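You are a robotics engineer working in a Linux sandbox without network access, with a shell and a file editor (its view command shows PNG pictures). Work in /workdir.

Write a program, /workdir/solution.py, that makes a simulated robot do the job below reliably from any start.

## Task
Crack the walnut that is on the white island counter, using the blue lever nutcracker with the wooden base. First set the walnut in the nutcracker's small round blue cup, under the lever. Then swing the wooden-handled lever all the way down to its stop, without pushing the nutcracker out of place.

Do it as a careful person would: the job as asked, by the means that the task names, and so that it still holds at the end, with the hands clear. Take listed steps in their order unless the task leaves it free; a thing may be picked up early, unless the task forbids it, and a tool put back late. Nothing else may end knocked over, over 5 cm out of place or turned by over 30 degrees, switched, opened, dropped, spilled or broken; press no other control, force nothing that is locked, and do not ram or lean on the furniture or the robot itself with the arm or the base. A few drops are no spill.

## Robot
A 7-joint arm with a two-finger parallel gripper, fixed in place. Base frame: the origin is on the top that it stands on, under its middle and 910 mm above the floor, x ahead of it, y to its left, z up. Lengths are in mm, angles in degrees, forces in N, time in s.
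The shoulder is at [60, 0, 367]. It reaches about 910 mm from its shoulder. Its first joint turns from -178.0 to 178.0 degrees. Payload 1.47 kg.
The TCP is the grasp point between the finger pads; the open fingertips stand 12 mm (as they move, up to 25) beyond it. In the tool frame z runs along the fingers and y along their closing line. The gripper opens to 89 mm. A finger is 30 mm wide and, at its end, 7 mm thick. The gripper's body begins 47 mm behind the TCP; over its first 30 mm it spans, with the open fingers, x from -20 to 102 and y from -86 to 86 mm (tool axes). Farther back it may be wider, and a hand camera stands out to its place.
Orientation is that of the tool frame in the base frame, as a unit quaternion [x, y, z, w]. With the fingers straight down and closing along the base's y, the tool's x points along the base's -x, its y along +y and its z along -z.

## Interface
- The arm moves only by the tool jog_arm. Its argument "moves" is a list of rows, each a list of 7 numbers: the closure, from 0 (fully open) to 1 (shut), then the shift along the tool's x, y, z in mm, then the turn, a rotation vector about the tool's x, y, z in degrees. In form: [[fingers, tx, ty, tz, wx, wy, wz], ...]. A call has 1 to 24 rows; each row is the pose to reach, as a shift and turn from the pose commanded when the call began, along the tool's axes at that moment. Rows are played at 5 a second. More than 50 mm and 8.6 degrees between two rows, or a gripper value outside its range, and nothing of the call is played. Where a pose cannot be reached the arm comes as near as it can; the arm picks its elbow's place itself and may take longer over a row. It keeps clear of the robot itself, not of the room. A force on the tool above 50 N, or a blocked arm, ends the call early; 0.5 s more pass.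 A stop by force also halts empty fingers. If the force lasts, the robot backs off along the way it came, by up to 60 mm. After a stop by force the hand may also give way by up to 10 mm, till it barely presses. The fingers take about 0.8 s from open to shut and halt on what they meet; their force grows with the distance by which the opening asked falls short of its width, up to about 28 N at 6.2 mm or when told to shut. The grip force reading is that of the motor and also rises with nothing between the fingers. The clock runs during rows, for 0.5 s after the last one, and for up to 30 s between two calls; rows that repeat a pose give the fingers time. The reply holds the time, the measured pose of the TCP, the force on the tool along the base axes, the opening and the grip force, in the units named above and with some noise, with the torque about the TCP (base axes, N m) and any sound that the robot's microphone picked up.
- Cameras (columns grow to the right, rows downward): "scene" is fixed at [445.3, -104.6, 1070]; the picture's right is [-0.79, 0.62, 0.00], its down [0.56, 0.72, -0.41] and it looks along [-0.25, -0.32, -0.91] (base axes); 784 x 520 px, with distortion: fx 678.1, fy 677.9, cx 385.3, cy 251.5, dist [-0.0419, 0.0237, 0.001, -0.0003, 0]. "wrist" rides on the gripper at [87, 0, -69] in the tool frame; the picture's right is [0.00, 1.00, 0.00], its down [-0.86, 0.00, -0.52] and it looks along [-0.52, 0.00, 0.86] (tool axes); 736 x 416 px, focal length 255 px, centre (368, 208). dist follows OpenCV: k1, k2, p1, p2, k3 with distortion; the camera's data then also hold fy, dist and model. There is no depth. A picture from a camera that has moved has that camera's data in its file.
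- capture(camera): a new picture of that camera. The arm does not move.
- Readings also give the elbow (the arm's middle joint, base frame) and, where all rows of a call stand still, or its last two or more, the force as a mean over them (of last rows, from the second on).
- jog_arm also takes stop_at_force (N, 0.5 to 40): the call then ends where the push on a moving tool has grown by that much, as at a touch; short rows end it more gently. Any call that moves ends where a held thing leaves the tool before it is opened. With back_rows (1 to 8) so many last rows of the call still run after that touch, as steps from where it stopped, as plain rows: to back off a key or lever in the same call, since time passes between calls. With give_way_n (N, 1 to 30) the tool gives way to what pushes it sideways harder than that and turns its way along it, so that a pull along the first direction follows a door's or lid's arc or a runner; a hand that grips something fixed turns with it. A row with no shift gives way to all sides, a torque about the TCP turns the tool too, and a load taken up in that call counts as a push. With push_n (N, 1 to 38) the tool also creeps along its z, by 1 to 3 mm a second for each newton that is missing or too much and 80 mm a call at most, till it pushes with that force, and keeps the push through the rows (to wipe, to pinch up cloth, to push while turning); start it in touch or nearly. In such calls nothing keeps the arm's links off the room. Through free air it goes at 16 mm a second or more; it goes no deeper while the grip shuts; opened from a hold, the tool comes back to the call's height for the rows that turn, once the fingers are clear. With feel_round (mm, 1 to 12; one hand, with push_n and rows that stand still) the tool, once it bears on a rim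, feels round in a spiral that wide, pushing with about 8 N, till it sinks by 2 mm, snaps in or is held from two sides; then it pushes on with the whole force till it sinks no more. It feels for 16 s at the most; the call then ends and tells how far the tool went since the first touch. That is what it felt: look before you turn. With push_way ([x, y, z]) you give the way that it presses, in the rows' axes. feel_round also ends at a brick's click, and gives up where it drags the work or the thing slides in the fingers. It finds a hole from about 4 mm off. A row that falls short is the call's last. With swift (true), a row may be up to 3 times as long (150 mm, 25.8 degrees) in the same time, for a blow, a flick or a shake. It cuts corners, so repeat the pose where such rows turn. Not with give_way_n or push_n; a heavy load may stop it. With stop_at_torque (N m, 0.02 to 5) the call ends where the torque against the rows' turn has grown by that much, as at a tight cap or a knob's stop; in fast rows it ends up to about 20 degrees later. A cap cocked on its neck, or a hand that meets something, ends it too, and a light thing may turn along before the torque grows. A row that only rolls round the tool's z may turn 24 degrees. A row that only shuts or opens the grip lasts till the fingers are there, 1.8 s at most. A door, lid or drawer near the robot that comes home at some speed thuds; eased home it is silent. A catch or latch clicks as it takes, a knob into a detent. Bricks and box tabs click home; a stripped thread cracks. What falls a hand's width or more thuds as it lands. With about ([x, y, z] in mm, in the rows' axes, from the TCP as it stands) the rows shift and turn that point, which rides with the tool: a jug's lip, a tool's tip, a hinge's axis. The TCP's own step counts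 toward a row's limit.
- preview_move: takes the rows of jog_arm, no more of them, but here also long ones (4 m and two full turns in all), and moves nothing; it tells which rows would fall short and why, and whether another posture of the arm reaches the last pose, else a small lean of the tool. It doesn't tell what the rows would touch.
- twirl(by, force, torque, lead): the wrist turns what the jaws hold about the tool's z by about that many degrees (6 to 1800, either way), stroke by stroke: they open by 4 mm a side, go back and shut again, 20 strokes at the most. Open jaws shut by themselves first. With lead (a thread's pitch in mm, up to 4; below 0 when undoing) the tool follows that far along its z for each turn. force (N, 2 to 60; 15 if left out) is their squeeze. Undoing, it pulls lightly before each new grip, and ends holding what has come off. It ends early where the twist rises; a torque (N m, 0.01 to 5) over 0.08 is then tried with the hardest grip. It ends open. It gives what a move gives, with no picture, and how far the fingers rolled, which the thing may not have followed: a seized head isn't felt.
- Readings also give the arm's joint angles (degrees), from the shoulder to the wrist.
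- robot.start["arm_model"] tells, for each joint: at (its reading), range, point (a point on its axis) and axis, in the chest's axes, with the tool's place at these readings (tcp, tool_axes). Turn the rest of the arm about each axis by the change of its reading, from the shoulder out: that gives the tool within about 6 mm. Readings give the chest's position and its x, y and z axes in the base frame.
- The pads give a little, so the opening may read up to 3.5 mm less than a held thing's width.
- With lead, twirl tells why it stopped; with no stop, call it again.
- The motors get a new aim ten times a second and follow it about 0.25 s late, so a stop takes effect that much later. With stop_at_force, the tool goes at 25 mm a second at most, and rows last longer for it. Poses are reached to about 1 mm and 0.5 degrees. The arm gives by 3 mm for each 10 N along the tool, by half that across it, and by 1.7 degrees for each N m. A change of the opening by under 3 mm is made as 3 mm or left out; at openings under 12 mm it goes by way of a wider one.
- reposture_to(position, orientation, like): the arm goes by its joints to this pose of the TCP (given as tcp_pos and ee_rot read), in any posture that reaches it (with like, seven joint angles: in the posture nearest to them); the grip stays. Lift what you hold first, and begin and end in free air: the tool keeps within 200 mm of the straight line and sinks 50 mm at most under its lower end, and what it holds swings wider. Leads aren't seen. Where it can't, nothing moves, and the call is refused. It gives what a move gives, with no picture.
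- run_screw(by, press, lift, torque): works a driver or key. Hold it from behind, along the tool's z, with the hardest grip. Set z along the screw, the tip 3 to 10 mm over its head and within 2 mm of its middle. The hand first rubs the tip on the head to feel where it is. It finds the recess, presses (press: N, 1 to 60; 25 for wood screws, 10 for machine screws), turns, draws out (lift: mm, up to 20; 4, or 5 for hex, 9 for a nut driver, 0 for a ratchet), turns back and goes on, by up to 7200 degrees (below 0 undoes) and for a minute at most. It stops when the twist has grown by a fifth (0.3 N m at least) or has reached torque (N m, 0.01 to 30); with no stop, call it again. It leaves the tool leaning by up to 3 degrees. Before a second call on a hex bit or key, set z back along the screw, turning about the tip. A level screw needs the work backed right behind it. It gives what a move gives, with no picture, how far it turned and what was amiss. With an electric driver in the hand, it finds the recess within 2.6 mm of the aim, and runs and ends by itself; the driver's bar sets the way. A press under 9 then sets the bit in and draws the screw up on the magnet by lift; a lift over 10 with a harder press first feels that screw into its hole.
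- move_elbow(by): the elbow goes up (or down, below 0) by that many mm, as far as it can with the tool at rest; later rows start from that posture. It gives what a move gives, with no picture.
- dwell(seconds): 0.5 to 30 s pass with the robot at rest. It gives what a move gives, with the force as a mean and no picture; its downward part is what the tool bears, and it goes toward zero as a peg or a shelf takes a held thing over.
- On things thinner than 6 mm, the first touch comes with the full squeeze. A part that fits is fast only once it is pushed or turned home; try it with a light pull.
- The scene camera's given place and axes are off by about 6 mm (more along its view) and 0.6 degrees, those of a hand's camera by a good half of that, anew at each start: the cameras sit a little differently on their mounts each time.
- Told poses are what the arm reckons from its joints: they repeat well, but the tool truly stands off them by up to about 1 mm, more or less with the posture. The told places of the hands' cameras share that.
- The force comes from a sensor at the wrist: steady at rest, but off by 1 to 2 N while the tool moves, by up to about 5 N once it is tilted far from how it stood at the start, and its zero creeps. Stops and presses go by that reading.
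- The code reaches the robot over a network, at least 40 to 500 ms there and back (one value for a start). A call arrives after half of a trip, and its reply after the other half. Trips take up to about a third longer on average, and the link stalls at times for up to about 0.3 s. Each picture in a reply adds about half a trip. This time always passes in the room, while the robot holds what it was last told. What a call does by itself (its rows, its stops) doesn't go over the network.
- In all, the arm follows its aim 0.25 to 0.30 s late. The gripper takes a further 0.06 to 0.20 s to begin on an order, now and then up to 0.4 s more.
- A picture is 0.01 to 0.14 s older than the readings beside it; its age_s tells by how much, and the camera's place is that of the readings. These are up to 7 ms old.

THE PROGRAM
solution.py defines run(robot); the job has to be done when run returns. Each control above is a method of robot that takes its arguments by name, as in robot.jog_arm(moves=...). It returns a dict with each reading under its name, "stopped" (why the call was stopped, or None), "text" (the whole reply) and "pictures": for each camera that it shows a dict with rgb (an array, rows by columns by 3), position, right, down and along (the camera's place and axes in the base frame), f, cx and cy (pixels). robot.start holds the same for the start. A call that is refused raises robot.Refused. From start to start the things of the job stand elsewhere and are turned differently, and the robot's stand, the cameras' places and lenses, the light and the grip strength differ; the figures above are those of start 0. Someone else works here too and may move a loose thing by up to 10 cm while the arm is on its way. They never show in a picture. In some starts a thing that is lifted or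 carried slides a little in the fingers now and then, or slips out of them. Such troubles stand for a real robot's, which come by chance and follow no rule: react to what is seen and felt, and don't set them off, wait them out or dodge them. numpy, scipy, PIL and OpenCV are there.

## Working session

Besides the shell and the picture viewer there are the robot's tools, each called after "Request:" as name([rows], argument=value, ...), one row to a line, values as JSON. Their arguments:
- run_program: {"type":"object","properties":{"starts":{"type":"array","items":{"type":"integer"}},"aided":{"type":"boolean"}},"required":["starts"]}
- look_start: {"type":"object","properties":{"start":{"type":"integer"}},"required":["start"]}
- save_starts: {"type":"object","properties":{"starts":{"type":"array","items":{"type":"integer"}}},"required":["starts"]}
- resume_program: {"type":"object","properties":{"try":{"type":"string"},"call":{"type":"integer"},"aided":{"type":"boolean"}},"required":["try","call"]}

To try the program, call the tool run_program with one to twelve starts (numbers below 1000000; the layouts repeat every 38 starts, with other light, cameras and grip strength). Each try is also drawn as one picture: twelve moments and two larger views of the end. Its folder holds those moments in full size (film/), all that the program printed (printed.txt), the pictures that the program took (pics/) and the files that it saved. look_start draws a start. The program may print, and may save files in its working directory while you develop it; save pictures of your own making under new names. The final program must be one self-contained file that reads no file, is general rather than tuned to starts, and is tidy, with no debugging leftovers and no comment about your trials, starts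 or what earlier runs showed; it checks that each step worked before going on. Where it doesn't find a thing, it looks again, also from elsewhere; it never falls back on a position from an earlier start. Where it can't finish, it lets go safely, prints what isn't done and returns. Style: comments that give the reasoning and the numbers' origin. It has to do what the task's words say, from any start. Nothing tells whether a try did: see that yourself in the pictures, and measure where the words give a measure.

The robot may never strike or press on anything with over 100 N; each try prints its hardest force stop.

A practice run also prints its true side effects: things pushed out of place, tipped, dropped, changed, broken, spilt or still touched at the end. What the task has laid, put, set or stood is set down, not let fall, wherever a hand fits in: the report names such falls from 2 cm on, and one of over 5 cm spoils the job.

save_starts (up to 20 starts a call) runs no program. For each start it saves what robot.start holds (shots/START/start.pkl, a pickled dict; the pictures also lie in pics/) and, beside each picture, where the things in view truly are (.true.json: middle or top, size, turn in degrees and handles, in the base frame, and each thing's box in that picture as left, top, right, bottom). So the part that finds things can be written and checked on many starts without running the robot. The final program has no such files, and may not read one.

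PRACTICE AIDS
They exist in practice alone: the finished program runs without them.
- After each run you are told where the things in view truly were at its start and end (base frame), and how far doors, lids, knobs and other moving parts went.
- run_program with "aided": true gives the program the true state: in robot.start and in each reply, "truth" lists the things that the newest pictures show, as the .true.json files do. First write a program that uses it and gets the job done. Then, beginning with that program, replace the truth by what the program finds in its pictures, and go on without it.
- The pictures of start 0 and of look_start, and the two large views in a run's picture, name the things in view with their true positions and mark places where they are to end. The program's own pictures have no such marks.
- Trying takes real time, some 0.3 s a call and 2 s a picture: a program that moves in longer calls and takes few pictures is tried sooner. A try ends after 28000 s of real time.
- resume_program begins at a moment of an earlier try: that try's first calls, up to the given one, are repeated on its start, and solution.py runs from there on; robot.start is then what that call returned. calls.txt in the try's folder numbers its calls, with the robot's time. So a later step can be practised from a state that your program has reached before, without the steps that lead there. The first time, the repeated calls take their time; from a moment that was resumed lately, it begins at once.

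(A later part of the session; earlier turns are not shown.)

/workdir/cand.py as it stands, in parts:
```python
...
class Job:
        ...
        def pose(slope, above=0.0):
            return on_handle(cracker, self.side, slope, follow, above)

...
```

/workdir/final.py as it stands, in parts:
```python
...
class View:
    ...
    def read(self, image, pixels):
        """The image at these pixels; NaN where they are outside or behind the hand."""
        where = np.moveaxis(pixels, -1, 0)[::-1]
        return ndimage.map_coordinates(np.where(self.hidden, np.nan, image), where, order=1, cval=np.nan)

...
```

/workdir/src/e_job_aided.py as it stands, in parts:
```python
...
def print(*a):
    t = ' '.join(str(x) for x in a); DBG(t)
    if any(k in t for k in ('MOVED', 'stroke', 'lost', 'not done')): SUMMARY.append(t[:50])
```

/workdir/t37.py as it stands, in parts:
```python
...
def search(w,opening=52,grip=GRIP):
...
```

```bash
cd /workdir && sed -n 850,1247p cand.py
```

```text
    for lean, roll, side, turned in itertools.product(leans, rolls, (1, -1), range(50, 245, 5)):
        pose = holding(nut, bearing(nut) + side * turned, lean, roll, grip)
        if abs(side * turned - roll + wrap(bearing(nut) - bearing(backed_off(pose, WRIST_BACK)))) > 205:
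            continue        # beyond the last joint's range
        [gap] = room.gaps([pose], hand)
        clear = gap > 0
        if grip is PINCH and -CELL / 2 < gap <= 0:
            [gap] = room.gaps([pose], behind_tips)
        if gap > least:
            way_in_and_out = [backed_off(pose, d) for d in (20, 35, 50, 70, 100)] + [room.lifted(pose)]
            gap = min(gap, AMPLE, *room.gaps(way_in_and_out, hand))
        if gap > least:
            ranked.append((clear, gap - abs(lean - LEAN) / 8 - abs(roll) / 15 - abs(turned - 80) / 40, pose))
    return [pose for _, _, pose in sorted(ranked, key=lambda entry: entry[:2], reverse=True)]


def elbow_ahead(pose):
    """How far the elbow stands out from the first joint's axis, towards the wrist.
    At 52 mm the upper arm is upright and joints 1 and 3 line up; an arm that comes
    down from there twists round until they reach their ends."""
    wrist = wrist_joint(pose)
    return (elbow_over(wrist) - SHOULDER) @ direction(bearing(wrist))


def routes(room, start, goal, side, hand, carrying):
    """Clear ways from start to goal, shortest first: straight, or by one or two poses in
    between.  When carrying, height counts as length and the way stays over the counter:
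    a walnut that slips must not fall far."""
    middle = bearing((start + goal) / 2)
    low = ((65, 50), (65, 80), (65, 110), (90, 80), (130, 80)) if carrying else ((65, 80), (130, 80))
    levels = [(r, z, turned, LEAN) for r in (240, 290, 340) for z, turned in low]   # radius, height, turned, lean
    levels += [(r, z, 110, LEAN) for r in (300, 380, 460) for z in (220, 370)] + [(580, 400, 80, 0)]
    stops = [start, goal] + [around_robot(middle + a, r, z, side * turned, lean)
                             for a in (-30, -15, 0, 15, 30) for r, z, turned, lean in levels]
    stops += [shifted(pose, min(up, 400 - pose[2]) * UP) for pose in (start, goal) for up in (120, 300)]
    end_gaps = room.gaps([start, goal], hand)
    if end_gaps[1] < 0:
        return

    @functools.cache
    def leg(i, j):
        """The elbow's least distance ahead on a leg; minus infinity if the leg is not clear.
        Near a tight start or goal a smaller gap has to do; it widens by 1 mm in 12."""
        path = np.array(sample_path([stops[i], stops[j]], 20, 8))
        from_ends = np.linalg.norm(path[:, None] - [start, goal], axis=-1)
        needed = np.minimum(0.75 * AMPLE, (end_gaps - 2 + from_ends / 12).min(1))
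        return min(map(elbow_ahead, path)) if (room.gaps(path, hand) >= needed).all() else -np.inf

    @functools.cache
    def length(i, j):
        step = stops[j] - stops[i]
        return np.linalg.norm(step[:3]) + np.linalg.norm(step[3:]) + (5 * stops[j][2] if carrying else 0)

    hubs = [i for i in range(2, len(stops)) if not carrying or room.clutter.inland(stops[i]) > INLAND]
    ways = [(0, 1)] + [(0, i, 1) for i in hubs] + [(0, i, j, 1) for i in hubs for j in hubs if i != j]
    ways.sort(key=lambda way: sum(map(length, way, way[1:])))
    for ahead in (100, 60, 20, -1000):
        ahead = min(ahead, elbow_ahead(start) - 10, elbow_ahead(goal) - 10)
        for way in list(ways):
            if all(leg(*pair) >= ahead for pair in (way[:2], way[-2:], *zip(way, way[1:]))):
                ways.remove(way)
                yield [stops[i] for i in way[1:]]


# ---------------------------------------------------------------------------
# The job
# ---------------------------------------------------------------------------

# Survey poses: azimuth from the nutcracker's, radius, turn from the arm's heading, lean.  The
# first five look in towards the robot, the others outwards, so that nothing hides in all of them.
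SURVEY = [(a, 400, 0, 15) for a in (-60, -30, 0, 30, 60)] + [(a, 280, -160, 10) for a in (54, 18, -18, -54)]
SURVEY_HEIGHT = 400.0           # 100 mm over the raised handle
SQUEEZE = 15.0                  # an opening far enough under the walnut's width for the full grip
OVER_RIM = 62.0                 # the walnut's middle on its way in: 8 mm of air under it
PRESS_AT = 235.0                # along the lever: 30 mm from the handle's end


def home_near(pose):
    return around_robot(bearing(pose), 400, SURVEY_HEIGHT + 20)


def at_cup(cracker, side, back=0.0):
    """The walnut held over the cup, or `back` before it.  This heading, lean and roll leave the
    widest gap between the shapes above: the hand passes under the lever, its camera beside it."""
    point = cracker.origin + back * direction(cracker.yaw + side * 14) + OVER_RIM * UP
    return holding(point, cracker.facing + side * 14, 68, side * 15)


def on_handle(cracker, side, slope, follow, above=0.0):
    """The shut fingertips across the handle, leaning by the share `follow` of the lever's slope."""
    point = cracker.to_base(cracker.on_lever(PRESS_AT, HANDLE_RADIUS + above, slope))
    return holding(point, cracker.facing, -follow * max(slope, 0), -90 * side, fingertip(0) * UP)


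class Job:
    def __init__(self, robot):
        self.robot, self.arm, self.kinematics = robot, Arm(robot), Kinematics(robot.start)
        self.mount = np.zeros(6)    # the wrist camera's error
        self.room = None
        self.surveyed = None        # the walnut's place in the latest survey
        self.side = 0               # 0 while the hand is up, clear of everything
        self.trail = []             # the routes that it has taken since
        self.blocked = []           # grasps that ran into something, hid the walnut or did not get it to the cup

    # Looking

    def look(self):
        picture = self.robot.capture(camera="wrist")["pictures"]["wrist"]
        view = View(picture, (*self.arm.measured(), self.arm.width()))
        view.mount(self.mount)
        return view

    def go_home(self):
        self.arm.swing(home_near(self.arm.pose))
        self.arm.reposture(home_near(self.arm.pose))

    def glimpse_nutcracker(self):
        """Roughly where it stands.  One picture takes in 70 degrees to either side of the arm."""
        ahead = bearing(self.arm.pose)
        for offset in (0, -30, 30):
            self.arm.reposture(around_robot(ahead + offset, 400, SURVEY_HEIGHT + 60, lean=15))
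            guess = spot_nutcracker([self.look()])
            if guess:
                return guess
        raise Unfinished("the nutcracker was not found")

    def survey(self):
        """Find the nutcracker, the walnut and what else stands round them; returns the walnut."""
        self.go_home()
        guess, views = self.room.cracker if self.room else self.glimpse_nutcracker(), []
        for offset in (0, -10, 10):     # further rounds look from between the first one's poses
            middle = bearing(guess.origin) + offset
            poses = [around_robot(middle + a, r, SURVEY_HEIGHT, turned, lean) for a, r, turned, lean in SURVEY]
            views += [self.look() for pose in poses if self.arm.reposture(pose)]
            self.arm.reposture(home_near(self.arm.pose))
            guess = spot_nutcracker(views) or guess
            cracker, mount = fit_nutcracker(views, guess)
            nut = spot_walnut(views, resting_places(cracker)) if cracker else None
            if nut is not None:
                self.room = Room(cracker, Clutter(views, cracker, nut))
                self.mount, self.surveyed = mount, nut
                return nut
        raise Unfinished("the walnut was not found" if cracker else "the nutcracker was not found")

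    def walnut_near(self, expected):
        """Where a new picture shows the walnut: as expected, or clearly somewhere near; else None."""
        views, places = [self.look()], resting_places(self.room.cracker)
        away = np.linalg.norm((places - expected)[:, :2], axis=1)
        nut = spot_walnut(views, places[away < 12])
        return nut if nut is not None else spot_walnut(views, places[away < 130], least=0.7)

    def cracker_in_place(self, view):
        """Whether the nutcracker stands where the survey found it; one picture tells that to 5 mm."""
        seen, _ = fit_nutcracker([view], self.room.cracker, self.mount)
        return seen is not None and (np.abs(seen.place - self.room.cracker.place) < (10, 10, 3)).all()

    # Moving

    def ways(self, start, joints, goal, side, opening, then=(), carrying=False):
        """Clear routes that the arm can follow, each with the joint angles after `then`."""
        for way in itertools.islice(routes(self.room, start, goal, side, hand_points(opening)[::2], carrying), 20):
            end = self.kinematics.play(joints, [start, *way, *then], self.room)
            if end is not None:
                yield way, end

    def take(self, way, step=35):
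        start = self.arm.pose
        arrived = self.arm.follow(way, step=step)
        self.trail = [*self.trail, [start, *way]] if arrived else []
        return arrived

    def travel(self, goal, then=(), carrying=False):
        """Go to the goal in such a way that the poses `then` can follow."""
        arm = self.arm
        for way, _ in self.ways(arm.pose, arm.joints(), goal, self.side, arm.width(), then, carrying):
            if arm.can_follow([*way, *then]):
                return self.take(way, step=25 if carrying else 35)
        return False

    def withdraw(self):
        """Bring the hand up, clear of everything.  Until a route leads there, it goes back the way it came."""
        while self.side:
            goals = (around_robot(bearing(self.arm.pose), r, 400, self.side * 80) for r in (580, 480))
            if any(self.travel(goal) for goal in goals):
                self.side, self.trail = 0, []
                self.go_home()
            elif not (self.trail and self.arm.follow(self.trail.pop()[::-1], step=20)):
                self.trail = []
                raise Unfinished("the hand has no clear way up")

    def stretch_out(self):
        """From far out the elbow stays on top as the hand comes down."""
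        if not self.side:
            self.arm.swing(around_robot(bearing(self.arm.pose), 580, 400))

    # The walnut

    def holds_walnut(self):
        """It is 30 to 38 mm across, and the opening may read 3.5 mm less."""
        return self.arm.opening == SQUEEZE and 25 < self.arm.width() < 42

    def in_cup(self, nut):
        return nut is not None and np.linalg.norm((nut - self.room.cracker.origin)[:2]) < CUP_RADIUS / 2

    def way_to_walnut(self, nut, options):
        """The best of these grasps from which the walnut can also be brought to the cup, with its
        side and the way to 100 mm before it; None if there is none."""
        arm, cracker = self.arm, self.room.cracker
        for grasp in options[:20]:
            side = np.sign(grasp[3] - bearing(nut))
            if self.side == -side:
                continue
            then = [grasp, self.room.lifted(grasp)]
            for way, joints in itertools.islice(
                    self.ways(arm.pose, arm.joints(), backed_off(grasp, 100), side, arm.opening, then), 2):
                onward = self.ways(then[-1], joints, at_cup(cracker, side, 130), side, 2 * NUT_RADIUS,
                                   [at_cup(cracker, side)], carrying=True)
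                if any(onward) and arm.can_follow([*way, *then]):
                    return grasp, side, way
        return None

    def approach(self, nut):
        """Open the fingers and go before a grasp.  Returns it, or None if a new survey is called for."""
        for opening in (PICK_OPENING, PINCH_OPENING):
            options = [grasp for grasp in grasps(self.room, nut, opening)
                       if all(np.abs(grasp - bad).max() > 12 for bad in self.blocked)]
            while options:      # from where the hand is, then from high up
                self.arm.set_opening(opening)
                self.stretch_out()
                plan = self.way_to_walnut(nut, options)
                if plan:
                    grasp, self.side, way = plan
                    return grasp if self.take(way) else None
                if not self.side:
                    break
                self.withdraw()
        if nut is not self.surveyed:
            return None         # placed by one picture only: look from all round before giving up
        raise Unfinished("the hand cannot get at the walnut where it lies")

    def fetch(self, nut):
        """Try to take the walnut and bring it to the cup.  Returns where it is seen afterwards, or None."""
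        arm, grasp = self.arm, self.approach(nut)
        if grasp is None:
            return None
        opening = arm.opening
        for next_stop in (35, 0):       # look before each step in: the walnut may have been moved
            seen = self.walnut_near(nut)
            if seen is None and stand_hides(nut, arm.pose):
                seen = nut              # the touch and the fingers' opening will tell
            if seen is None:
                self.blocked.append(grasp)
                break
            if np.linalg.norm(seen - nut) > 8:
                break
            grasp, nut = shifted(grasp, seen - nut), seen
            if not arm.follow([shifted(backed_off(grasp, next_stop), -arm.lag())], step=10, stop_at_force=5):
                self.blocked.append(grasp)
                break
        else:
            arm.set_opening(SQUEEZE)
            lifted = self.room.lifted(grasp)
            if self.holds_walnut():
                arm.follow([lifted], step=15)
            if self.holds_walnut() and opening == PICK_OPENING:
                return self.place(grasp)
            if self.holds_walnut():     # a pinch is too weak a hold for the way to the cup
                self.set_down(0)
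                return self.walnut_near(nut + (lifted - grasp)[:3])
            arm.set_opening(opening)
        arm.follow([backed_off(grasp, 100)], step=20)
        return self.walnut_near(nut)

    def set_down(self, floor):
        """Lower the held walnut until it or a finger touches, let go and draw the fingers away."""
        arm = self.arm
        height = (arm.pose[:3] + axes_of(arm.pose) @ GRIP)[2] - (floor + NUT_HALF_HEIGHT)
        arm.follow([shifted(arm.pose, -(height + 3) * UP)], step=2, stop_at_force=4)
        arm.follow([shifted(arm.pose, 1.5 * UP)])       # takes the load off the fingers
        arm.set_opening(arm.width() + 9)
        arm.follow([shifted(arm.pose, 8 * UP), shifted(backed_off(arm.pose, 50), 8 * UP)], step=8)

    def place(self, grasp):
        """Set the walnut, taken by this grasp, in the cup.  Returns where it is seen afterwards, or None."""
        arm, side, cracker = self.arm, self.side, self.room.cracker
        before, close, over = (at_cup(cracker, side, back) for back in (130, 45, 0))
        if (self.travel(before, [over], carrying=True) and self.holds_walnut() and self.cracker_in_place(self.look())
                and arm.follow([close], step=20) and self.holds_walnut()):
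            if arm.follow([shifted(over, -arm.lag())], step=10, stop_at_force=5):
                self.centre_over(cracker)
                self.set_down(CUP_FLOOR)
            arm.follow([before], step=20)
            if not self.holds_walnut():
                return self.walnut_near(cracker.origin)
        if self.holds_walnut():
            self.blocked.append(grasp)
            self.set_down(0)
        return None

    def centre_over(self, cracker):
        """The fingers centre the walnut sideways; how far out it sits in them is seen against the cup."""
        middle, [match] = fit_walnut([self.look()], cracker.origin + OVER_RIM * UP)
        ahead = direction(self.arm.pose[3])
        if match > 0.2:     # the fingers hide its sides
            short = np.clip((cracker.origin - middle) @ ahead, -8, 8)
            self.arm.follow([shifted(self.arm.pose, short * ahead)], step=4)

    # The lever

    def go_over_handle(self):
        """Returns the share of the lever's slope that the hand can follow within its reach."""
        cracker = self.room.cracker
        self.arm.set_opening(0)
        for _ in range(2):      # from where the hand is, then from high up
            self.stretch_out()
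            self.side = self.side or 1
            for follow in (0.6, 0.45, 0.3, 0.15):
                top, *stroke = [on_handle(cracker, self.side, slope, follow, above)
                                for slope, above in ((LEVER_REST, 40), (35, 0), (15, 0), (LEVER_STOP - 2, 0))]
                in_reach = np.linalg.norm(wrist_joint(top) - SHOULDER) < UPPER_ARM + FOREARM - 20
                if in_reach and self.travel(top, stroke):
                    return follow
            self.withdraw()
        raise Unfinished("the walnut is in the cup, but the hand cannot get to the lever")

    def stroke(self, follow, most):
        """Push the lever down until it is on its stop or takes `most` N, and let it up again.
        True if it was on its stop."""
        arm, cracker = self.arm, self.room.cracker

        def pose(slope, above=0.0):
            return on_handle(cracker, self.side, slope, follow, above)

        def push():
            return arm.reply["ft_force"][2]

        # The ram meets the walnut at a slope of 3 degrees, or 12 if that stands on end.  From there
        # on, arm and lever yield so that the push grows by up to 11 N for each degree asked.
        slope, last = 14.0, LEVER_STOP - 1.5
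        moving = arm.follow([pose(s) for s in np.linspace(LEVER_REST + 2, slope, 12)], step=20, loaded=True)
        while moving and push() < most and slope > last:
            slope = max(last, slope - min(3, (most + 5 - push()) / 11))
            moving = arm.follow([pose(slope)] * 2, step=2.5 if slope > LEVER_STOP + 1 else 1.2, loaded=True)

        # The fingertips' height tells the lever's slope to half a degree; its spring takes only 2 N.
        height = arm.measured()[0][2] - fingertip(0) - HANDLE_RADIUS - HINGE[2]
        reached, bearing_on = np.degrees(np.arcsin(height / PRESS_AT)), push() > 8
        arm.follow([pose(s) for s in np.linspace(reached + 2, LEVER_REST + 2, 14)] + [pose(LEVER_REST, 40)],
                   step=20, loaded=True)
        return bearing_on and reached < LEVER_STOP + 1

    def crack(self):
        """True once the lever has been on its stop with the walnut under it."""
        follow, cracker = self.go_over_handle(), self.room.cracker
        view = self.look()
        if not (self.cracker_in_place(view) and cup_is_filled(view, cracker)):
            return False
        # The shell breaks under the first stroke and collapses when the lever lets off, so it takes
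        # a second one to reach the stop.  The pushes stay under the 50 N at which the arm gives up.
        if not any(self.stroke(follow, most) for most in (34, 34, 42, 42)):
            raise Unfinished("the walnut is in the cup, but the lever did not go down to its stop")
        view = self.look()
        if not self.cracker_in_place(view):
            print("The nutcracker is not seen in its old place.")
            return True
        return cup_is_filled(view, cracker)

    def do(self):
        nut = None
        for _ in range(12):
            if nut is None:
                self.withdraw()
                nut = self.survey()
            if not self.in_cup(nut):
                nut = self.fetch(nut)
            if self.in_cup(nut):
                if self.crack():
                    return
                nut = None
        raise Unfinished("the walnut would not stay in the hand or the cup")

    def finish(self):
        if self.holds_walnut():
            self.set_down(0)
        self.withdraw()


def run(robot):
    job = Job(robot)
    try:
        job.do()
        print("The walnut is cracked: the lever has been down to its stop.")
    except (Unfinished, robot.Refused) as reason:
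        print(f"Not done, the walnut is not cracked: {reason}.")
    try:
        job.finish()
    except (Unfinished, robot.Refused) as reason:
        print(f"The hand stays where it is: {reason}.")
```

```bash
cd /workdir && cat wrap_tail.txt | head -70; ls runs | tail -8; sed -n 50,66p runs/053_start510/calls.txt | cut -c1-160
```

```text
_run = run
_approach = Job.approach


def _logged(self, nut):
    g = _approach(self, nut)
    print("approach", nut.round(1), self.arm.opening, None if g is None else (g.round(), self.room.gaps([g], hand_points(self.arm.opening)).round(1)), np.round(self.arm.joints()))
    return g


Job.approach = _logged
_survey = Job.survey


def _survey_logged(self):
    nut = _survey(self)
    print("survey", self.room.cracker.place.round(1), nut.round(1))
    return nut


Job.survey = _survey_logged


def run(robot):
    class Spy:
        last = None
        far = (0,)

        def __getattr__(self, name):
            value = getattr(robot, name)
            if name in ("jog_arm", "reposture_to"):
                def call(**kw):
                    reply = value(**kw)
                    e = np.array(reply["elbow"]); r = np.hypot(e[0] - 60, e[1])
                    if e[1] > 100 and r > Spy.far[0]: Spy.far = (r, e.round().tolist(), reply["clock"])
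                    for line in reply["text"].splitlines():
                        if any(w in line for w in ("leant", "hardest", "blocked", "fell", "left the")) and line != Spy.last:
                            print(reply["clock"], line[:110], reply["tcp_pos"], reply["ft_force"])
                            if "hardest" in line:
                                Spy.last = line
                    return reply
                return call
            return value
    _run(Spy())
    print("elbow farthest behind", Spy.far)
053_start506
053_start507
053_start508
053_start509
053_start510
053_start511
054_start510
055_start510
50 106.9 s capture
51 108.7 s jog_arm
52 108.9 s capture
53 112.9 s jog_arm
54 128.5 s preview_move
55 134.0 s jog_arm
56 135.3 s jog_arm
57 138.1 s jog_arm
58 139.6 s reposture_to
59 141.1 s jog_arm
60 142.8 s jog_arm
61 146.2 s preview_move
62 151.8 s jog_arm
63 155.2 s jog_arm
64 155.4 s capture
65 159.0 s jog_arm
66 159.2 s capture
```

```bash
cd /workdir && cat > trail_tail.txt <<'EOF'


def stand_hides(nut, pose):
    return False


_w = Job.withdraw


def _withdraw(self):
    print("withdraw side", self.side, "trail", [len(t) for t in self.trail], self.arm.pose.round())
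    _w(self)
    print(" -> done", self.arm.pose.round())


Job.withdraw = _withdraw
_t = Job.travel


def _travel(self, goal, *a, **k):
    r = _t(self, goal, *a, **k)
    print("travel", goal.round(), r, "from/at", self.arm.pose.round())
    return r


Job.travel = _travel
EOF
cat cand.py wrap_tail.txt trail_tail.txt > solution.py; sed -n 66,90p runs/053_start510/calls.txt | cut -c1-160; cat runs/053_start510/printed.txt | tail -5
```

```text
66 159.2 s capture
67 160.9 s jog_arm
68 161.1 s capture
69 165.5 s jog_arm
70 171.8 s preview_move
71 174.1 s jog_arm
72 174.3 s capture
73 177.9 s jog_arm
74 178.1 s capture
75 179.8 s jog_arm
76 180.0 s capture
77 184.1 s jog_arm
78 193.8 s preview_move
79 198.7 s jog_arm
80 198.9 s capture
81 202.2 s jog_arm
82 202.4 s capture
83 204.2 s jog_arm
84 204.3 s capture
85 208.6 s jog_arm
86 211.8 s preview_move
87 216.3 s jog_arm
88 216.5 s capture
89 220.1 s jog_arm
90 220.3 s capture
Not done, the walnut is not cracked: the hand has no clear way up.
The hand stays where it is: the hand has no clear way up.
```

Request:
resume_program(try="053_start510", call=58)

```text
start 510: the program ran to its end; ended at 764 s after 226 calls; force stops 0; side effects: none; picture: runs/056_start510/film.png
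truly, at the start (base frame, mm): walnut middle [160.0, -21.0, 15.0], turned -79.0 degrees; nutcracker anvil top [446.0, -403.0, 32.0], turned -135.0 degrees; nutcracker lever middle [406.0, -364.0, 204.0], turned to -0.0 degrees (shut 0.0, open 55.0)
truly, at the end (base frame, mm): nutcracker anvil top [446.0, -403.0, 32.0], turned -135.0 degrees; nutcracker lever middle [406.0, -364.0, 204.0], turned to -0.0 degrees (shut 0.0, open 55.0); nutcracker middle [398.0, -355.0, 51.0], turned -135.0 degrees; batter jug middle [518.0, -188.0, 63.0], turned -105.0 degrees
truly, parts that move: nutcracker lever turns from 0 (shut) to 55 (open) degrees: -0 at the start, -0 to 55 on the way, -0 at the end; waffle iron lid turns from 0 (shut) to 102 (open) degrees: -0 at the start, -0 to -0 on the way, -0 at the end; citrus press lever turns from 0 (shut) to 55 (open) degrees: -0 at the start, -0 to -0 on the way, -0 at the end; napkin drawer slides from 0 (shut) to 316 (open) mm: 0 at the start, 0 to 0 on the way, 0 at the end; cookie mold drawer slides from 0 (shut) to 316 (open) mm: 0 at the start, 0 to 0 on the way, 0 at the end; ramekin drawer slides from 0 (shut) to 316 (open) mm: 0 at the start, 0 to 0 on the way, 0 at the end; waffle iron switch turns from 0 (shut) to 44 (open) degrees: -0 at the start, -0 to -0 on the way, -0 at the end
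] True from/at [ 261. -544.  400. -150.    0.    0.]
 -> done [ 198. -375.  420.  -70.    0.    0.]
approach [ 111.6 -103.3   15. ] 52.0 (array([ 116., -114.,   28.,  112.,   65.,    0.]), array([10.1])) [ -86.   44.   18.  121.   -9.   83. -169.]
approach [ 112.4 -102.4   15. ] 52.0 (array([ 119., -111.,   28.,  127.,   65.,    0.]), array([8.4])) [ -81.   46.   24.  121.  -17.   84. -167.]
withdraw side 1.0 trail [4, 2] [ 174. -180.   70.  127.   65.    0.]
travel [ 371. -490.  400.   22.    0.    0.] True from/at [ 371. -490.  400.   22.    0.    0.]
 -> done [ 274. -338.  420.  -58.    0.    0.]
approach [112.5 -98.9  15. ] 44.0 (array([ 115., -114.,   30.,   98.,   70.,    0.]), array([7.1])) [ -95.   50.   17.  116.   -6.   87. -168.]
withdraw side 1.0 trail [4] [ 127. -208.   64.   98.   70.    0.]
travel [ 237. -552.  400.    8.    0.    0.] True from/at [ 237. -552.  400.    8.    0.    0.]
 -> done [ 182. -381.  420.  -72.    0.    0.]
approach [111.4 -98.9  15. ] 44.0 (array([ 124., -106.,   31., -198.,   65.,  -15.]), array([7.6])) [-44.  41.  14. 126. -19.  81. 170.]
withdraw side -1.0 trail [4] [ 213. -132.   74. -198.   65.  -15.]
travel [ 499. -379.  400. -121.    0.    0.] True from/at [ 499. -379.  400. -121.    0.    0.]
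 -> done [ 363. -261.  420.  -41.    0.    0.]
approach [113.3 -97.8  15. ] 52.0 (array([ 124., -101.,   28.,  164.,   65.,    0.]), array([8.3])) [ -44.   41.   15.  127.  -19.   80. -175.]
travel [ 324. -331.   74.  -31.   68.   15.] False from/at [ 162. -112.   52.  164.   65.    0.]
withdraw side 1.0 trail [4] [ 205. -125.   59.  164.   65.    0.]
travel [ 499. -379.  400.   39.    0.    0.] True from/at [ 499. -379.  400.   39.    0.    0.]
 -> done [ 363. -261.  420.  -41.    0.    0.]
survey [ 446.1 -402.7  134.9] [ 149.1 -107.3   15. ]
approach [ 149.1 -107.3   15. ] 52.0 (array([ 158., -107.,   30., -175.,   55.,    0.]), array([23.])) [-14.  28.   0. 137. -16.  69. 176.]
travel [ 375. -280.   74.  -59.   68.  -15.] True from/at [ 375. -280.   74.  -59.   68.  -15.]
travel [ 410. -367.  316.  -45.  -30.   90.] True from/at [ 410. -367.  316.  -45.  -30.   90.]
The walnut is cracked: the lever has been down to its stop.
withdraw side -1.0 trail [4, 3, 4] [ 410. -367.  316.  -45.  -30.   90.]
travel [ 461. -419.  400. -126.    0.    0.] True from/at [ 461. -419.  400. -126.    0.    0.]
 -> done [ 336. -289.  420.  -46.    0.    0.]
elbow farthest behind (np.float64(122.8228398955178), [3.0, 109.0, 638.0], 621.7)
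```

```bash
cd /workdir && cat > trail_tail.txt <<'EOF'


_t = Job.travel


def _travel(self, goal, *a, **k):
    if goal[2] == 400 and self.trail:
        print("refusing way up; trail", [len(t) for t in self.trail], self.arm.pose.round())
        return False
    r = _t(self, goal, *a, **k)
    print("travel", goal.round(), r)
    return r


Job.travel = _travel
EOF
cat cand.py wrap_tail.txt trail_tail.txt > solution.py
```

```text
(no output)
```

Request:
run_program(starts=[510,505])

```text
start 510: the program ran to its end; ended at 195 s after 85 calls; force stops 0; side effects: none; picture: runs/057_start510/film.png
truly, at the start (base frame, mm): walnut middle [160.0, -21.0, 15.0], turned -79.0 degrees; nutcracker anvil top [446.0, -403.0, 32.0], turned -135.0 degrees; nutcracker lever middle [406.0, -364.0, 204.0], turned to -0.0 degrees (shut 0.0, open 55.0)
truly, at the end (base frame, mm): nutcracker anvil top [446.0, -403.0, 32.0], turned -135.0 degrees; nutcracker lever middle [406.0, -364.0, 204.0], turned to -0.0 degrees (shut 0.0, open 55.0)
truly, parts that move: nutcracker lever turns from 0 (shut) to 55 (open) degrees: -0 at the start, -0 to 55 on the way, -0 at the end; waffle iron lid turns from 0 (shut) to 102 (open) degrees: -0 at the start, -0 to -0 on the way, -0 at the end; citrus press lever turns from 0 (shut) to 55 (open) degrees: -0 at the start, -0 to -0 on the way, -0 at the end; napkin drawer slides from 0 (shut) to 316 (open) mm: 0 at the start, 0 to 0 on the way, 0 at the end; cookie mold drawer slides from 0 (shut) to 316 (open) mm: 0 at the start, 0 to 0 on the way, 0 at the end; ramekin drawer slides from 0 (shut) to 316 (open) mm: 0 at the start, 0 to 0 on the way, 0 at the end; waffle iron switch turns from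 0 (shut) to 44 (open) degrees: -0 at the start, -0 to -0 on the way, -0 at the end
survey [ 446.1 -402.5  134.9] [159.4 -21.2  15. ]
approach [159.4 -21.2  15. ] 52.0 (array([167., -28.,  29., 138.,  60.,   0.]), array([9.3])) [ -65.   38.   28.  132.   -9.   74. -163.]
travel [ 324. -331.   74.  -31.   68.   15.] True
travel [ 410. -366.  316.  -45.  -30.  -90.] True
The walnut is cracked: the lever has been down to its stop.
refusing way up; trail [4, 2, 4] [ 410. -366.  316.  -45.  -30.  -90.]
refusing way up; trail [4, 2, 4] [ 410. -366.  316.  -45.  -30.  -90.]
refusing way up; trail [4, 2] [ 324. -331.   74.  -31.   68.   15.]
refusing way up; trail [4, 2] [ 324. -331.   74.  -31.   68.   15.]
refusing way up; trail [4] [197. -55.  56. 138.  60.   0.]
refusing way up; trail [4] [197. -55.  56. 138.  60.   0.]
travel [ -37. -572.  400.  -20.    0.    0.] True
elbow farthest behind (np.float64(123.0926886537133), [3.0, 109.0, 638.0], 24.4)

start 505: the program ran to its end; ended at 282 s after 128 calls; force stops 0; side effects: none; picture: runs/057_start505/film.png
truly, at the start (base frame, mm): walnut middle [228.0, -69.0, 15.0], turned -117.0 degrees; nutcracker anvil top [446.0, -403.0, 32.0], turned -135.0 degrees; nutcracker lever middle [406.0, -364.0, 204.0], turned to -0.0 degrees (shut 0.0, open 55.0); nutcracker middle [398.0, -355.0, 51.0], turned -135.0 degrees; batter jug middle [518.0, -188.0, 63.0], turned -105.0 degrees
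truly, at the end (base frame, mm): nutcracker anvil top [446.0, -403.0, 32.0], turned -135.0 degrees; nutcracker lever middle [406.0, -364.0, 204.0], turned to -0.0 degrees (shut 0.0, open 55.0)
truly, parts that move: nutcracker lever turns from 0 (shut) to 55 (open) degrees: -0 at the start, -0 to 55 on the way, -0 at the end; waffle iron lid turns from 0 (shut) to 102 (open) degrees: -0 at the start, -0 to -0 on the way, -0 at the end; citrus press lever turns from 0 (shut) to 55 (open) degrees: -0 at the start, -0 to -0 on the way, -0 at the end; napkin drawer slides from 0 (shut) to 316 (open) mm: 0 at the start, 0 to 0 on the way, 0 at the end; cookie mold drawer slides from 0 (shut) to 316 (open) mm: 0 at the start, 0 to 0 on the way, 0 at the end; waffle iron switch turns from 0 (shut) to 44 (open) degrees: -0 at the start, -0 to -0 on the way, -0 at the end
survey [ 445.4 -403.7  134.8] [227.3 -70.5  15. ]
approach [227.3 -70.5  15. ] 52.0 (array([228., -79.,  30.,  97.,  55.,   0.]), array([23.])) [ -94.   36.   33.  133.    2.   68. -156.]
73.3 stopped in row 9: the held thing left the tool; the commanded pose is now the measured one [270.0, -204.9, 66.0] [0.2, -0.3, 0.7]
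travel [ 323. -332.   74.  -31.   68.   15.] False
travel [ 475. -405.  400.   36.    0.    0.] True
survey [ 445.4 -404.   134.9] [ 258.6 -171.1   15. ]
approach [ 258.6 -171.1   15. ] 52.0 (array([ 252., -177.,   30.,   39.,   55.,    0.]), array([23.])) [-116.   27.   23.  144.   35.   56. -162.]
approach [ 307.4 -137.9   15. ] 52.0 (array([ 302., -145.,   30.,   51.,   55.,    0.]), array([23.])) [-108.   30.   30.  142.   33.   54. -157.]
travel [ 323. -332.   74.  -31.   68.   15.] True
travel [ 409. -368.  316.  -45.  -30.  -90.] True
The walnut is cracked: the lever has been down to its stop.
refusing way up; trail [4, 2, 3, 4] [ 409. -368.  316.  -45.  -30.  -90.]
refusing way up; trail [4, 2, 3, 4] [ 409. -368.  316.  -45.  -30.  -90.]
refusing way up; trail [4, 2, 3] [ 323. -332.   74.  -31.   68.   15.]
refusing way up; trail [4, 2, 3] [ 323. -332.   74.  -31.   68.   15.]
refusing way up; trail [4, 2] [ 280. -173.   60.   51.   55.    0.]
refusing way up; trail [4, 2] [ 280. -173.   60.   51.   55.    0.]
refusing way up; trail [4] [ 189. -229.   87.   39.   55.    0.]
refusing way up; trail [4] [ 189. -229.   87.   39.   55.    0.]
travel [ -44. -571.  400.  -20.    0.    0.] True
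elbow farthest behind (np.float64(123.47064428438041), [2.0, 109.0, 638.0], 104.8)
```

```bash
cd /workdir && cp cand.py solution.py && cp cand.py final.py && cp cand.py final_v5.py && awk 'length>120' solution.py | wc -l && python3 - <<'EOF'
import ast,re
src=open('/workdir/solution.py').read()
t=ast.parse(src)
names=set()
for n in ast.walk(t):
    if isinstance(n,(ast.FunctionDef,ast.ClassDef)): names.add(n.name)
for n in t.body:
    if isinstance(n,ast.Assign):
        for x in ast.walk(n.targets[0]):
            if isinstance(x,ast.Name): names.add(x.id)
print([n for n in names if len(re.findall(r'\b'+n+r'\b',src))<2])
print([l for l in src.splitlines() if re.search(r'open\(|truth|start 0|trial|debug|imwrite',l)])
EOF
```

```text
0
['run']
[]
```

Request:
run_program(starts=[512,513,514,515,516,517,518,519,520,521,522,523])

```text
start 512: the program ran to its end; ended at 188 s after 77 calls; force stops 0; side effects: none; picture: runs/058_start512/film.png
truly, at the start (base frame, mm): walnut middle [187.0, -110.0, 15.0], turned -24.0 degrees; nutcracker anvil top [446.0, -403.0, 32.0], turned -135.0 degrees; nutcracker lever middle [406.0, -364.0, 204.0], turned to -0.0 degrees (shut 0.0, open 55.0)
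truly, at the end (base frame, mm): nutcracker anvil top [446.0, -403.0, 32.0], turned -135.0 degrees; nutcracker lever middle [406.0, -364.0, 204.0], turned to -0.0 degrees (shut 0.0, open 55.0); nutcracker middle [398.0, -355.0, 51.0], turned -135.0 degrees; batter jug middle [518.0, -188.0, 63.0], turned -105.0 degrees
truly, parts that move: nutcracker lever turns from 0 (shut) to 55 (open) degrees: -0 at the start, -0 to 55 on the way, -0 at the end; waffle iron lid turns from 0 (shut) to 102 (open) degrees: -0 at the start, -0 to -0 on the way, -0 at the end; citrus press lever turns from 0 (shut) to 55 (open) degrees: -0 at the start, -0 to -0 on the way, -0 at the end; napkin drawer slides from 0 (shut) to 316 (open) mm: 0 at the start, 0 to 0 on the way, 0 at the end; cookie mold drawer slides from 0 (shut) to 316 (open) mm: 0 at the start, 0 to 0 on the way, 0 at the end; waffle iron switch turns from 0 (shut) to 44 (open) degrees: -0 at the start, -0 to -0 on the way, -0 at the end
The walnut is cracked: the lever has been down to its stop.

start 513: the program ran to its end; ended at 182 s after 84 calls; force stops 0; side effects: none; picture: runs/058_start513/film.png
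truly, at the start (base frame, mm): walnut middle [313.0, -183.0, 15.0], turned -35.0 degrees; nutcracker anvil top [481.0, -438.0, 32.0], turned -135.0 degrees; nutcracker lever middle [442.0, -399.0, 204.0], turned to -0.0 degrees (shut 0.0, open 55.0)
truly, at the end (base frame, mm): nutcracker anvil top [481.0, -438.0, 32.0], turned -135.0 degrees; nutcracker lever middle [442.0, -399.0, 204.0], turned to -0.0 degrees (shut 0.0, open 55.0); nutcracker middle [433.0, -391.0, 51.0], turned -135.0 degrees; batter jug middle [554.0, -224.0, 63.0], turned -105.0 degrees
truly, parts that move: nutcracker lever turns from 0 (shut) to 55 (open) degrees: -0 at the start, -0 to 55 on the way, -0 at the end; citrus press lever turns from 0 (shut) to 55 (open) degrees: -0 at the start, -0 to -0 on the way, -0 at the end; napkin drawer slides from 0 (shut) to 316 (open) mm: 0 at the start, 0 to 0 on the way, 0 at the end; cookie mold drawer slides from 0 (shut) to 316 (open) mm: 0 at the start, 0 to 0 on the way, 0 at the end; waffle iron lid turns from 0 (shut) to 102 (open) degrees: -0 at the start, -0 to -0 on the way, -0 at the end; waffle iron switch turns from 0 (shut) to 44 (open) degrees: -0 at the start, -0 to -0 on the way, -0 at the end
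The walnut is cracked: the lever has been down to its stop.

start 514: the program ran to its end; ended at 233 s after 113 calls; force stops 0; side effects: none; picture: runs/058_start514/film.png
truly, at the start (base frame, mm): walnut middle [165.0, -42.0, 15.0], turned 93.0 degrees; nutcracker anvil top [481.0, -438.0, 32.0], turned -135.0 degrees; nutcracker lever middle [442.0, -399.0, 204.0], turned to -0.0 degrees (shut 0.0, open 55.0); small tumbler middle [269.0, 14.0, 45.0], turned -45.0 degrees; orange half middle [378.0, 46.0, 18.0], turned -45.0 degrees; canister lid middle [672.0, 177.0, 202.0], turned -45.0 degrees; orange half middle [332.0, 120.0, 18.0], turned -45.0 degrees; batter jug middle [554.0, -224.0, 63.0], turned -105.0 degrees
truly, at the end (base frame, mm): nutcracker anvil top [481.0, -438.0, 32.0], turned -135.0 degrees; nutcracker lever middle [442.0, -399.0, 204.0], turned to -0.0 degrees (shut 0.0, open 55.0); nutcracker middle [433.0, -391.0, 51.0], turned -135.0 degrees; batter jug middle [554.0, -224.0, 63.0], turned -105.0 degrees
truly, parts that move: nutcracker lever turns from 0 (shut) to 55 (open) degrees: -0 at the start, -0 to 55 on the way, -0 at the end; citrus press lever turns from 0 (shut) to 55 (open) degrees: -0 at the start, -0 to -0 on the way, -0 at the end; cookie mold drawer slides from 0 (shut) to 316 (open) mm: 0 at the start, 0 to 0 on the way, 0 at the end; napkin drawer slides from 0 (shut) to 316 (open) mm: 0 at the start, 0 to 0 on the way, 0 at the end; waffle iron lid turns from 0 (shut) to 102 (open) degrees: -0 at the start, -0 to -0 on the way, -0 at the end; waffle iron switch turns from 0 (shut) to 44 (open) degrees: -0 at the start, -0 to -0 on the way, -0 at the end
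The walnut is cracked: the lever has been down to its stop.

start 515: the program ran to its end; ended at 154 s after 75 calls; force stops 0; side effects: none; picture: runs/058_start515/film.png
truly, at the start (base frame, mm): walnut middle [46.0, -193.0, 15.0], turned -104.0 degrees; nutcracker anvil top [30.0, -650.0, 32.0], turned 180.0 degrees; nutcracker lever middle [30.0, -594.0, 204.0], turned to -0.0 degrees (shut 0.0, open 55.0); citrus press lever middle [339.0, 5.0, 339.0], turned to -0.0 degrees (shut 0.0, open 55.0)
truly, at the end (base frame, mm): nutcracker anvil top [30.0, -650.0, 32.0], turned 180.0 degrees; nutcracker lever middle [30.0, -594.0, 204.0], turned to -0.0 degrees (shut 0.0, open 55.0); batter jug middle [233.0, -550.0, 63.0], turned -150.0 degrees; nutcracker middle [30.0, -583.0, 51.0], turned 180.0 degrees
truly, parts that move: nutcracker lever turns from 0 (shut) to 55 (open) degrees: -0 at the start, -0 to 55 on the way, -0 at the end; citrus press lever turns from 0 (shut) to 55 (open) degrees: -0 at the start, -0 to -0 on the way, -0 at the end; cookie mold drawer slides from 0 (shut) to 316 (open) mm: 0 at the start, 0 to 0 on the way, 0 at the end; napkin drawer slides from 0 (shut) to 316 (open) mm: 0 at the start, 0 to 0 on the way, 0 at the end; ramekin drawer slides from 0 (shut) to 316 (open) mm: 0 at the start, 0 to 0 on the way, 0 at the end; waffle iron switch turns from 0 (shut) to 44 (open) degrees: -0 at the start, -0 to -0 on the way, -0 at the end; waffle iron lid turns from 0 (shut) to 102 (open) degrees: -0 at the start, -0 to -0 on the way, -0 at the end
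The walnut is cracked: the lever has been down to its stop.

start 516: the program ran to its end; ended at 157 s after 77 calls; force stops 0; side effects: none; picture: runs/058_start516/film.png
truly, at the start (base frame, mm): walnut middle [27.0, -187.0, 15.0], turned 38.0 degrees; nutcracker anvil top [30.0, -600.0, 32.0], turned 180.0 degrees; nutcracker lever middle [30.0, -544.0, 204.0], turned to -0.0 degrees (shut 0.0, open 55.0); nutcracker middle [30.0, -533.0, 51.0], turned 180.0 degrees
truly, at the end (base frame, mm): nutcracker anvil top [30.0, -600.0, 32.0], turned 180.0 degrees; nutcracker lever middle [30.0, -544.0, 204.0], turned to -0.0 degrees (shut 0.0, open 55.0); nutcracker middle [30.0, -533.0, 51.0], turned 180.0 degrees; batter jug middle [233.0, -500.0, 63.0], turned -150.0 degrees
truly, parts that move: nutcracker lever turns from 0 (shut) to 55 (open) degrees: -0 at the start, -0 to 55 on the way, -0 at the end; citrus press lever turns from 0 (shut) to 55 (open) degrees: -0 at the start, -0 to -0 on the way, -0 at the end; cookie mold drawer slides from 0 (shut) to 316 (open) mm: 0 at the start, 0 to 0 on the way, 0 at the end; napkin drawer slides from 0 (shut) to 316 (open) mm: 0 at the start, 0 to 0 on the way, 0 at the end; waffle iron switch turns from 0 (shut) to 44 (open) degrees: -0 at the start, -0 to -0 on the way, -0 at the end; waffle iron lid turns from 0 (shut) to 102 (open) degrees: -0 at the start, -0 to -0 on the way, -0 at the end
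The walnut is cracked: the lever has been down to its stop.

start 517: the program ran to its end; ended at 168 s after 84 calls; force stops 0; side effects: none; picture: runs/058_start517/film.png
truly, at the start (base frame, mm): walnut middle [284.0, -114.0, 15.0], turned -80.0 degrees; nutcracker anvil top [481.0, -438.0, 32.0], turned -135.0 degrees; nutcracker lever middle [442.0, -399.0, 204.0], turned to -0.0 degrees (shut 0.0, open 55.0); citrus press lever middle [229.0, 257.0, 339.0], turned to -0.0 degrees (shut 0.0, open 55.0)
truly, at the end (base frame, mm): nutcracker anvil top [481.0, -438.0, 32.0], turned -135.0 degrees; nutcracker lever middle [442.0, -399.0, 204.0], turned to -0.0 degrees (shut 0.0, open 55.0); nutcracker middle [433.0, -391.0, 51.0], turned -135.0 degrees; batter jug middle [554.0, -224.0, 63.0], turned -105.0 degrees
truly, parts that move: nutcracker lever turns from 0 (shut) to 55 (open) degrees: -0 at the start, -0 to 55 on the way, -0 at the end; citrus press lever turns from 0 (shut) to 55 (open) degrees: -0 at the start, -0 to -0 on the way, -0 at the end; cookie mold drawer slides from 0 (shut) to 316 (open) mm: 0 at the start, 0 to 0 on the way, 0 at the end; napkin drawer slides from 0 (shut) to 316 (open) mm: 0 at the start, 0 to 0 on the way, 0 at the end; waffle iron switch turns from 0 (shut) to 44 (open) degrees: -0 at the start, -0 to -0 on the way, -0 at the end; waffle iron lid turns from 0 (shut) to 102 (open) degrees: -0 at the start, -0 to -0 on the way, -0 at the end
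The walnut is cracked: the lever has been down to its stop.

start 518: the program ran to its end; ended at 151 s after 76 calls; force stops 0; side effects: none; picture: runs/058_start518/film.png
truly, at the start (base frame, mm): walnut middle [86.0, -190.0, 15.0], turned -15.0 degrees; nutcracker anvil top [446.0, -403.0, 32.0], turned -135.0 degrees; nutcracker lever middle [406.0, -364.0, 204.0], turned to -0.0 degrees (shut 0.0, open 55.0)
truly, at the end (base frame, mm): nutcracker anvil top [446.0, -403.0, 32.0], turned -135.0 degrees; nutcracker lever middle [406.0, -364.0, 204.0], turned to -0.0 degrees (shut 0.0, open 55.0); nutcracker middle [398.0, -355.0, 51.0], turned -135.0 degrees; batter jug middle [518.0, -188.0, 63.0], turned -105.0 degrees
truly, parts that move: nutcracker lever turns from 0 (shut) to 55 (open) degrees: -0 at the start, -0 to 55 on the way, -0 at the end; citrus press lever turns from 0 (shut) to 55 (open) degrees: -0 at the start, -0 to -0 on the way, -0 at the end; waffle iron lid turns from 0 (shut) to 102 (open) degrees: -0 at the start, -0 to -0 on the way, -0 at the end; cookie mold drawer slides from 0 (shut) to 316 (open) mm: 0 at the start, 0 to 0 on the way, 0 at the end; napkin drawer slides from 0 (shut) to 316 (open) mm: 0 at the start, 0 to 0 on the way, 0 at the end; ramekin drawer slides from 0 (shut) to 316 (open) mm: 0 at the start, 0 to 0 on the way, 0 at the end; waffle iron switch turns from 0 (shut) to 44 (open) degrees: -0 at the start, -0 to -0 on the way, -0 at the end
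The walnut is cracked: the lever has been down to its stop.

start 519: the program ran to its end; ended at 154 s after 77 calls; force stops 0; side effects: none; picture: runs/058_start519/film.png
truly, at the start (base frame, mm): walnut middle [159.0, -59.0, 15.0], turned -164.0 degrees; nutcracker anvil top [481.0, -438.0, 32.0], turned -135.0 degrees; nutcracker lever middle [442.0, -399.0, 204.0], turned to -0.0 degrees (shut 0.0, open 55.0); citrus press lever middle [229.0, 257.0, 339.0], turned to -0.0 degrees (shut 0.0, open 55.0)
truly, at the end (base frame, mm): nutcracker anvil top [481.0, -438.0, 32.0], turned -135.0 degrees; nutcracker lever middle [442.0, -399.0, 204.0], turned to -0.0 degrees (shut 0.0, open 55.0); nutcracker middle [433.0, -391.0, 51.0], turned -135.0 degrees; batter jug middle [554.0, -224.0, 63.0], turned -105.0 degrees
truly, parts that move: nutcracker lever turns from 0 (shut) to 55 (open) degrees: -0 at the start, -0 to 55 on the way, -0 at the end; citrus press lever turns from 0 (shut) to 55 (open) degrees: -0 at the start, -0 to -0 on the way, -0 at the end; cookie mold drawer slides from 0 (shut) to 316 (open) mm: 0 at the start, 0 to 0 on the way, 0 at the end; napkin drawer slides from 0 (shut) to 316 (open) mm: 0 at the start, 0 to 0 on the way, 0 at the end; waffle iron switch turns from 0 (shut) to 44 (open) degrees: -0 at the start, -0 to -0 on the way, -0 at the end; waffle iron lid turns from 0 (shut) to 102 (open) degrees: -0 at the start, -0 to -0 on the way, -0 at the end
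The walnut is cracked: the lever has been down to its stop.

start 520: the program ran to its end; ended at 172 s after 84 calls; force stops 0; side effects: none; picture: runs/058_start520/film.png
truly, at the start (base frame, mm): walnut middle [233.0, -112.0, 15.0], turned -113.0 degrees; nutcracker anvil top [446.0, -403.0, 32.0], turned -135.0 degrees; nutcracker lever middle [406.0, -364.0, 204.0], turned to -0.0 degrees (shut 0.0, open 55.0)
truly, at the end (base frame, mm): nutcracker lever middle [406.0, -364.0, 204.0], turned to -0.0 degrees (shut 0.0, open 55.0); nutcracker middle [398.0, -355.0, 51.0], turned -135.0 degrees; batter jug middle [518.0, -188.0, 63.0], turned -105.0 degrees
truly, parts that move: nutcracker lever turns from 0 (shut) to 55 (open) degrees: -0 at the start, -0 to 55 on the way, -0 at the end; waffle iron lid turns from 0 (shut) to 102 (open) degrees: -0 at the start, -0 to -0 on the way, -0 at the end; citrus press lever turns from 0 (shut) to 55 (open) degrees: -0 at the start, -0 to -0 on the way, -0 at the end; napkin drawer slides from 0 (shut) to 316 (open) mm: 0 at the start, 0 to 0 on the way, 0 at the end; cookie mold drawer slides from 0 (shut) to 316 (open) mm: 0 at the start, 0 to 0 on the way, 0 at the end; waffle iron switch turns from 0 (shut) to 44 (open) degrees: -0 at the start, -0 to -0 on the way, -0 at the end
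The walnut is cracked: the lever has been down to its stop.

start 521: the program ran to its end; ended at 161 s after 83 calls; force stops 0; side effects: none; picture: runs/058_start521/film.png
truly, at the start (base frame, mm): walnut middle [203.0, -367.0, 15.0], turned -33.0 degrees; nutcracker anvil top [481.0, -438.0, 32.0], turned -135.0 degrees; nutcracker lever middle [442.0, -399.0, 204.0], turned to -0.0 degrees (shut 0.0, open 55.0)
truly, at the end (base frame, mm): nutcracker anvil top [481.0, -438.0, 32.0], turned -135.0 degrees; nutcracker lever middle [442.0, -399.0, 204.0], turned to -0.0 degrees (shut 0.0, open 55.0); nutcracker middle [433.0, -391.0, 51.0], turned -135.0 degrees; batter jug middle [554.0, -224.0, 63.0], turned -105.0 degrees
truly, parts that move: nutcracker lever turns from 0 (shut) to 55 (open) degrees: -0 at the start, -0 to 55 on the way, -0 at the end; citrus press lever turns from 0 (shut) to 55 (open) degrees: -0 at the start, -0 to -0 on the way, -0 at the end; napkin drawer slides from 0 (shut) to 316 (open) mm: 0 at the start, 0 to 0 on the way, 0 at the end; cookie mold drawer slides from 0 (shut) to 316 (open) mm: 0 at the start, 0 to 0 on the way, 0 at the end; waffle iron switch turns from 0 (shut) to 44 (open) degrees: -0 at the start, -0 to -0 on the way, -0 at the end; waffle iron lid turns from 0 (shut) to 102 (open) degrees: -0 at the start, -0 to -0 on the way, -0 at the end
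The walnut is cracked: the lever has been down to its stop.

start 522: the program ran to its end; ended at 158 s after 76 calls; force stops 0; side effects: none; picture: runs/058_start522/film.png
truly, at the start (base frame, mm): walnut middle [104.0, -242.0, 15.0], turned -88.0 degrees; nutcracker anvil top [446.0, -403.0, 32.0], turned -135.0 degrees; nutcracker lever middle [406.0, -364.0, 204.0], turned to -0.0 degrees (shut 0.0, open 55.0); batter jug middle [518.0, -188.0, 63.0], turned -105.0 degrees; canister lid middle [636.0, 212.0, 202.0], turned -45.0 degrees; orange half middle [343.0, 81.0, 18.0], turned -45.0 degrees; small tumbler middle [233.0, 50.0, 45.0], turned -45.0 degrees
truly, at the end (base frame, mm): nutcracker anvil top [446.0, -403.0, 32.0], turned -135.0 degrees; nutcracker lever middle [406.0, -364.0, 204.0], turned to -0.0 degrees (shut 0.0, open 55.0); nutcracker middle [398.0, -355.0, 51.0], turned -135.0 degrees; batter jug middle [518.0, -188.0, 63.0], turned -105.0 degrees
truly, parts that move: nutcracker lever turns from 0 (shut) to 55 (open) degrees: -0 at the start, -0 to 55 on the way, -0 at the end; waffle iron lid turns from 0 (shut) to 102 (open) degrees: -0 at the start, -0 to -0 on the way, -0 at the end; citrus press lever turns from 0 (shut) to 55 (open) degrees: -0 at the start, -0 to -0 on the way, -0 at the end; cookie mold drawer slides from 0 (shut) to 316 (open) mm: 0 at the start, 0 to 0 on the way, 0 at the end; napkin drawer slides from 0 (shut) to 316 (open) mm: 0 at the start, 0 to 0 on the way, 0 at the end; ramekin drawer slides from 0 (shut) to 316 (open) mm: 0 at the start, 0 to 0 on the way, 0 at the end; waffle iron switch turns from 0 (shut) to 44 (open) degrees: -0 at the start, -0 to -0 on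 the way, -0 at the end
The walnut is cracked: the lever has been down to its stop.

start 523: the program ran to its end; ended at 225 s after 111 calls; force stops 0; side effects: none; picture: runs/058_start523/film.png
truly, at the start (base frame, mm): walnut middle [201.0, -247.0, 15.0], turned -156.0 degrees; nutcracker anvil top [481.0, -438.0, 32.0], turned -135.0 degrees; nutcracker lever middle [442.0, -399.0, 204.0], turned to -0.0 degrees (shut 0.0, open 55.0); small tumbler middle [269.0, 14.0, 45.0], turned -45.0 degrees; orange half middle [378.0, 46.0, 18.0], turned -45.0 degrees
truly, at the end (base frame, mm): nutcracker anvil top [481.0, -438.0, 32.0], turned -135.0 degrees; nutcracker lever middle [442.0, -399.0, 204.0], turned to -0.0 degrees (shut 0.0, open 55.0); nutcracker middle [433.0, -391.0, 51.0], turned -135.0 degrees; batter jug middle [554.0, -224.0, 63.0], turned -105.0 degrees
truly, parts that move: nutcracker lever turns from 0 (shut) to 55 (open) degrees: -0 at the start, -0 to 55 on the way, -0 at the end; citrus press lever turns from 0 (shut) to 55 (open) degrees: -0 at the start, -0 to -0 on the way, -0 at the end; cookie mold drawer slides from 0 (shut) to 316 (open) mm: 0 at the start, 0 to 0 on the way, 0 at the end; napkin drawer slides from 0 (shut) to 316 (open) mm: 0 at the start, 0 to 0 on the way, 0 at the end; ramekin drawer slides from 0 (shut) to 316 (open) mm: 0 at the start, 0 to 0 on the way, 0 at the end; waffle iron switch turns from 0 (shut) to 44 (open) degrees: -0 at the start, -0 to -0 on the way, -0 at the end; waffle iron lid turns from 0 (shut) to 102 (open) degrees: -0 at the start, -0 to -0 on the way, -0 at the end
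The walnut is cracked: the lever has been down to its stop.
```

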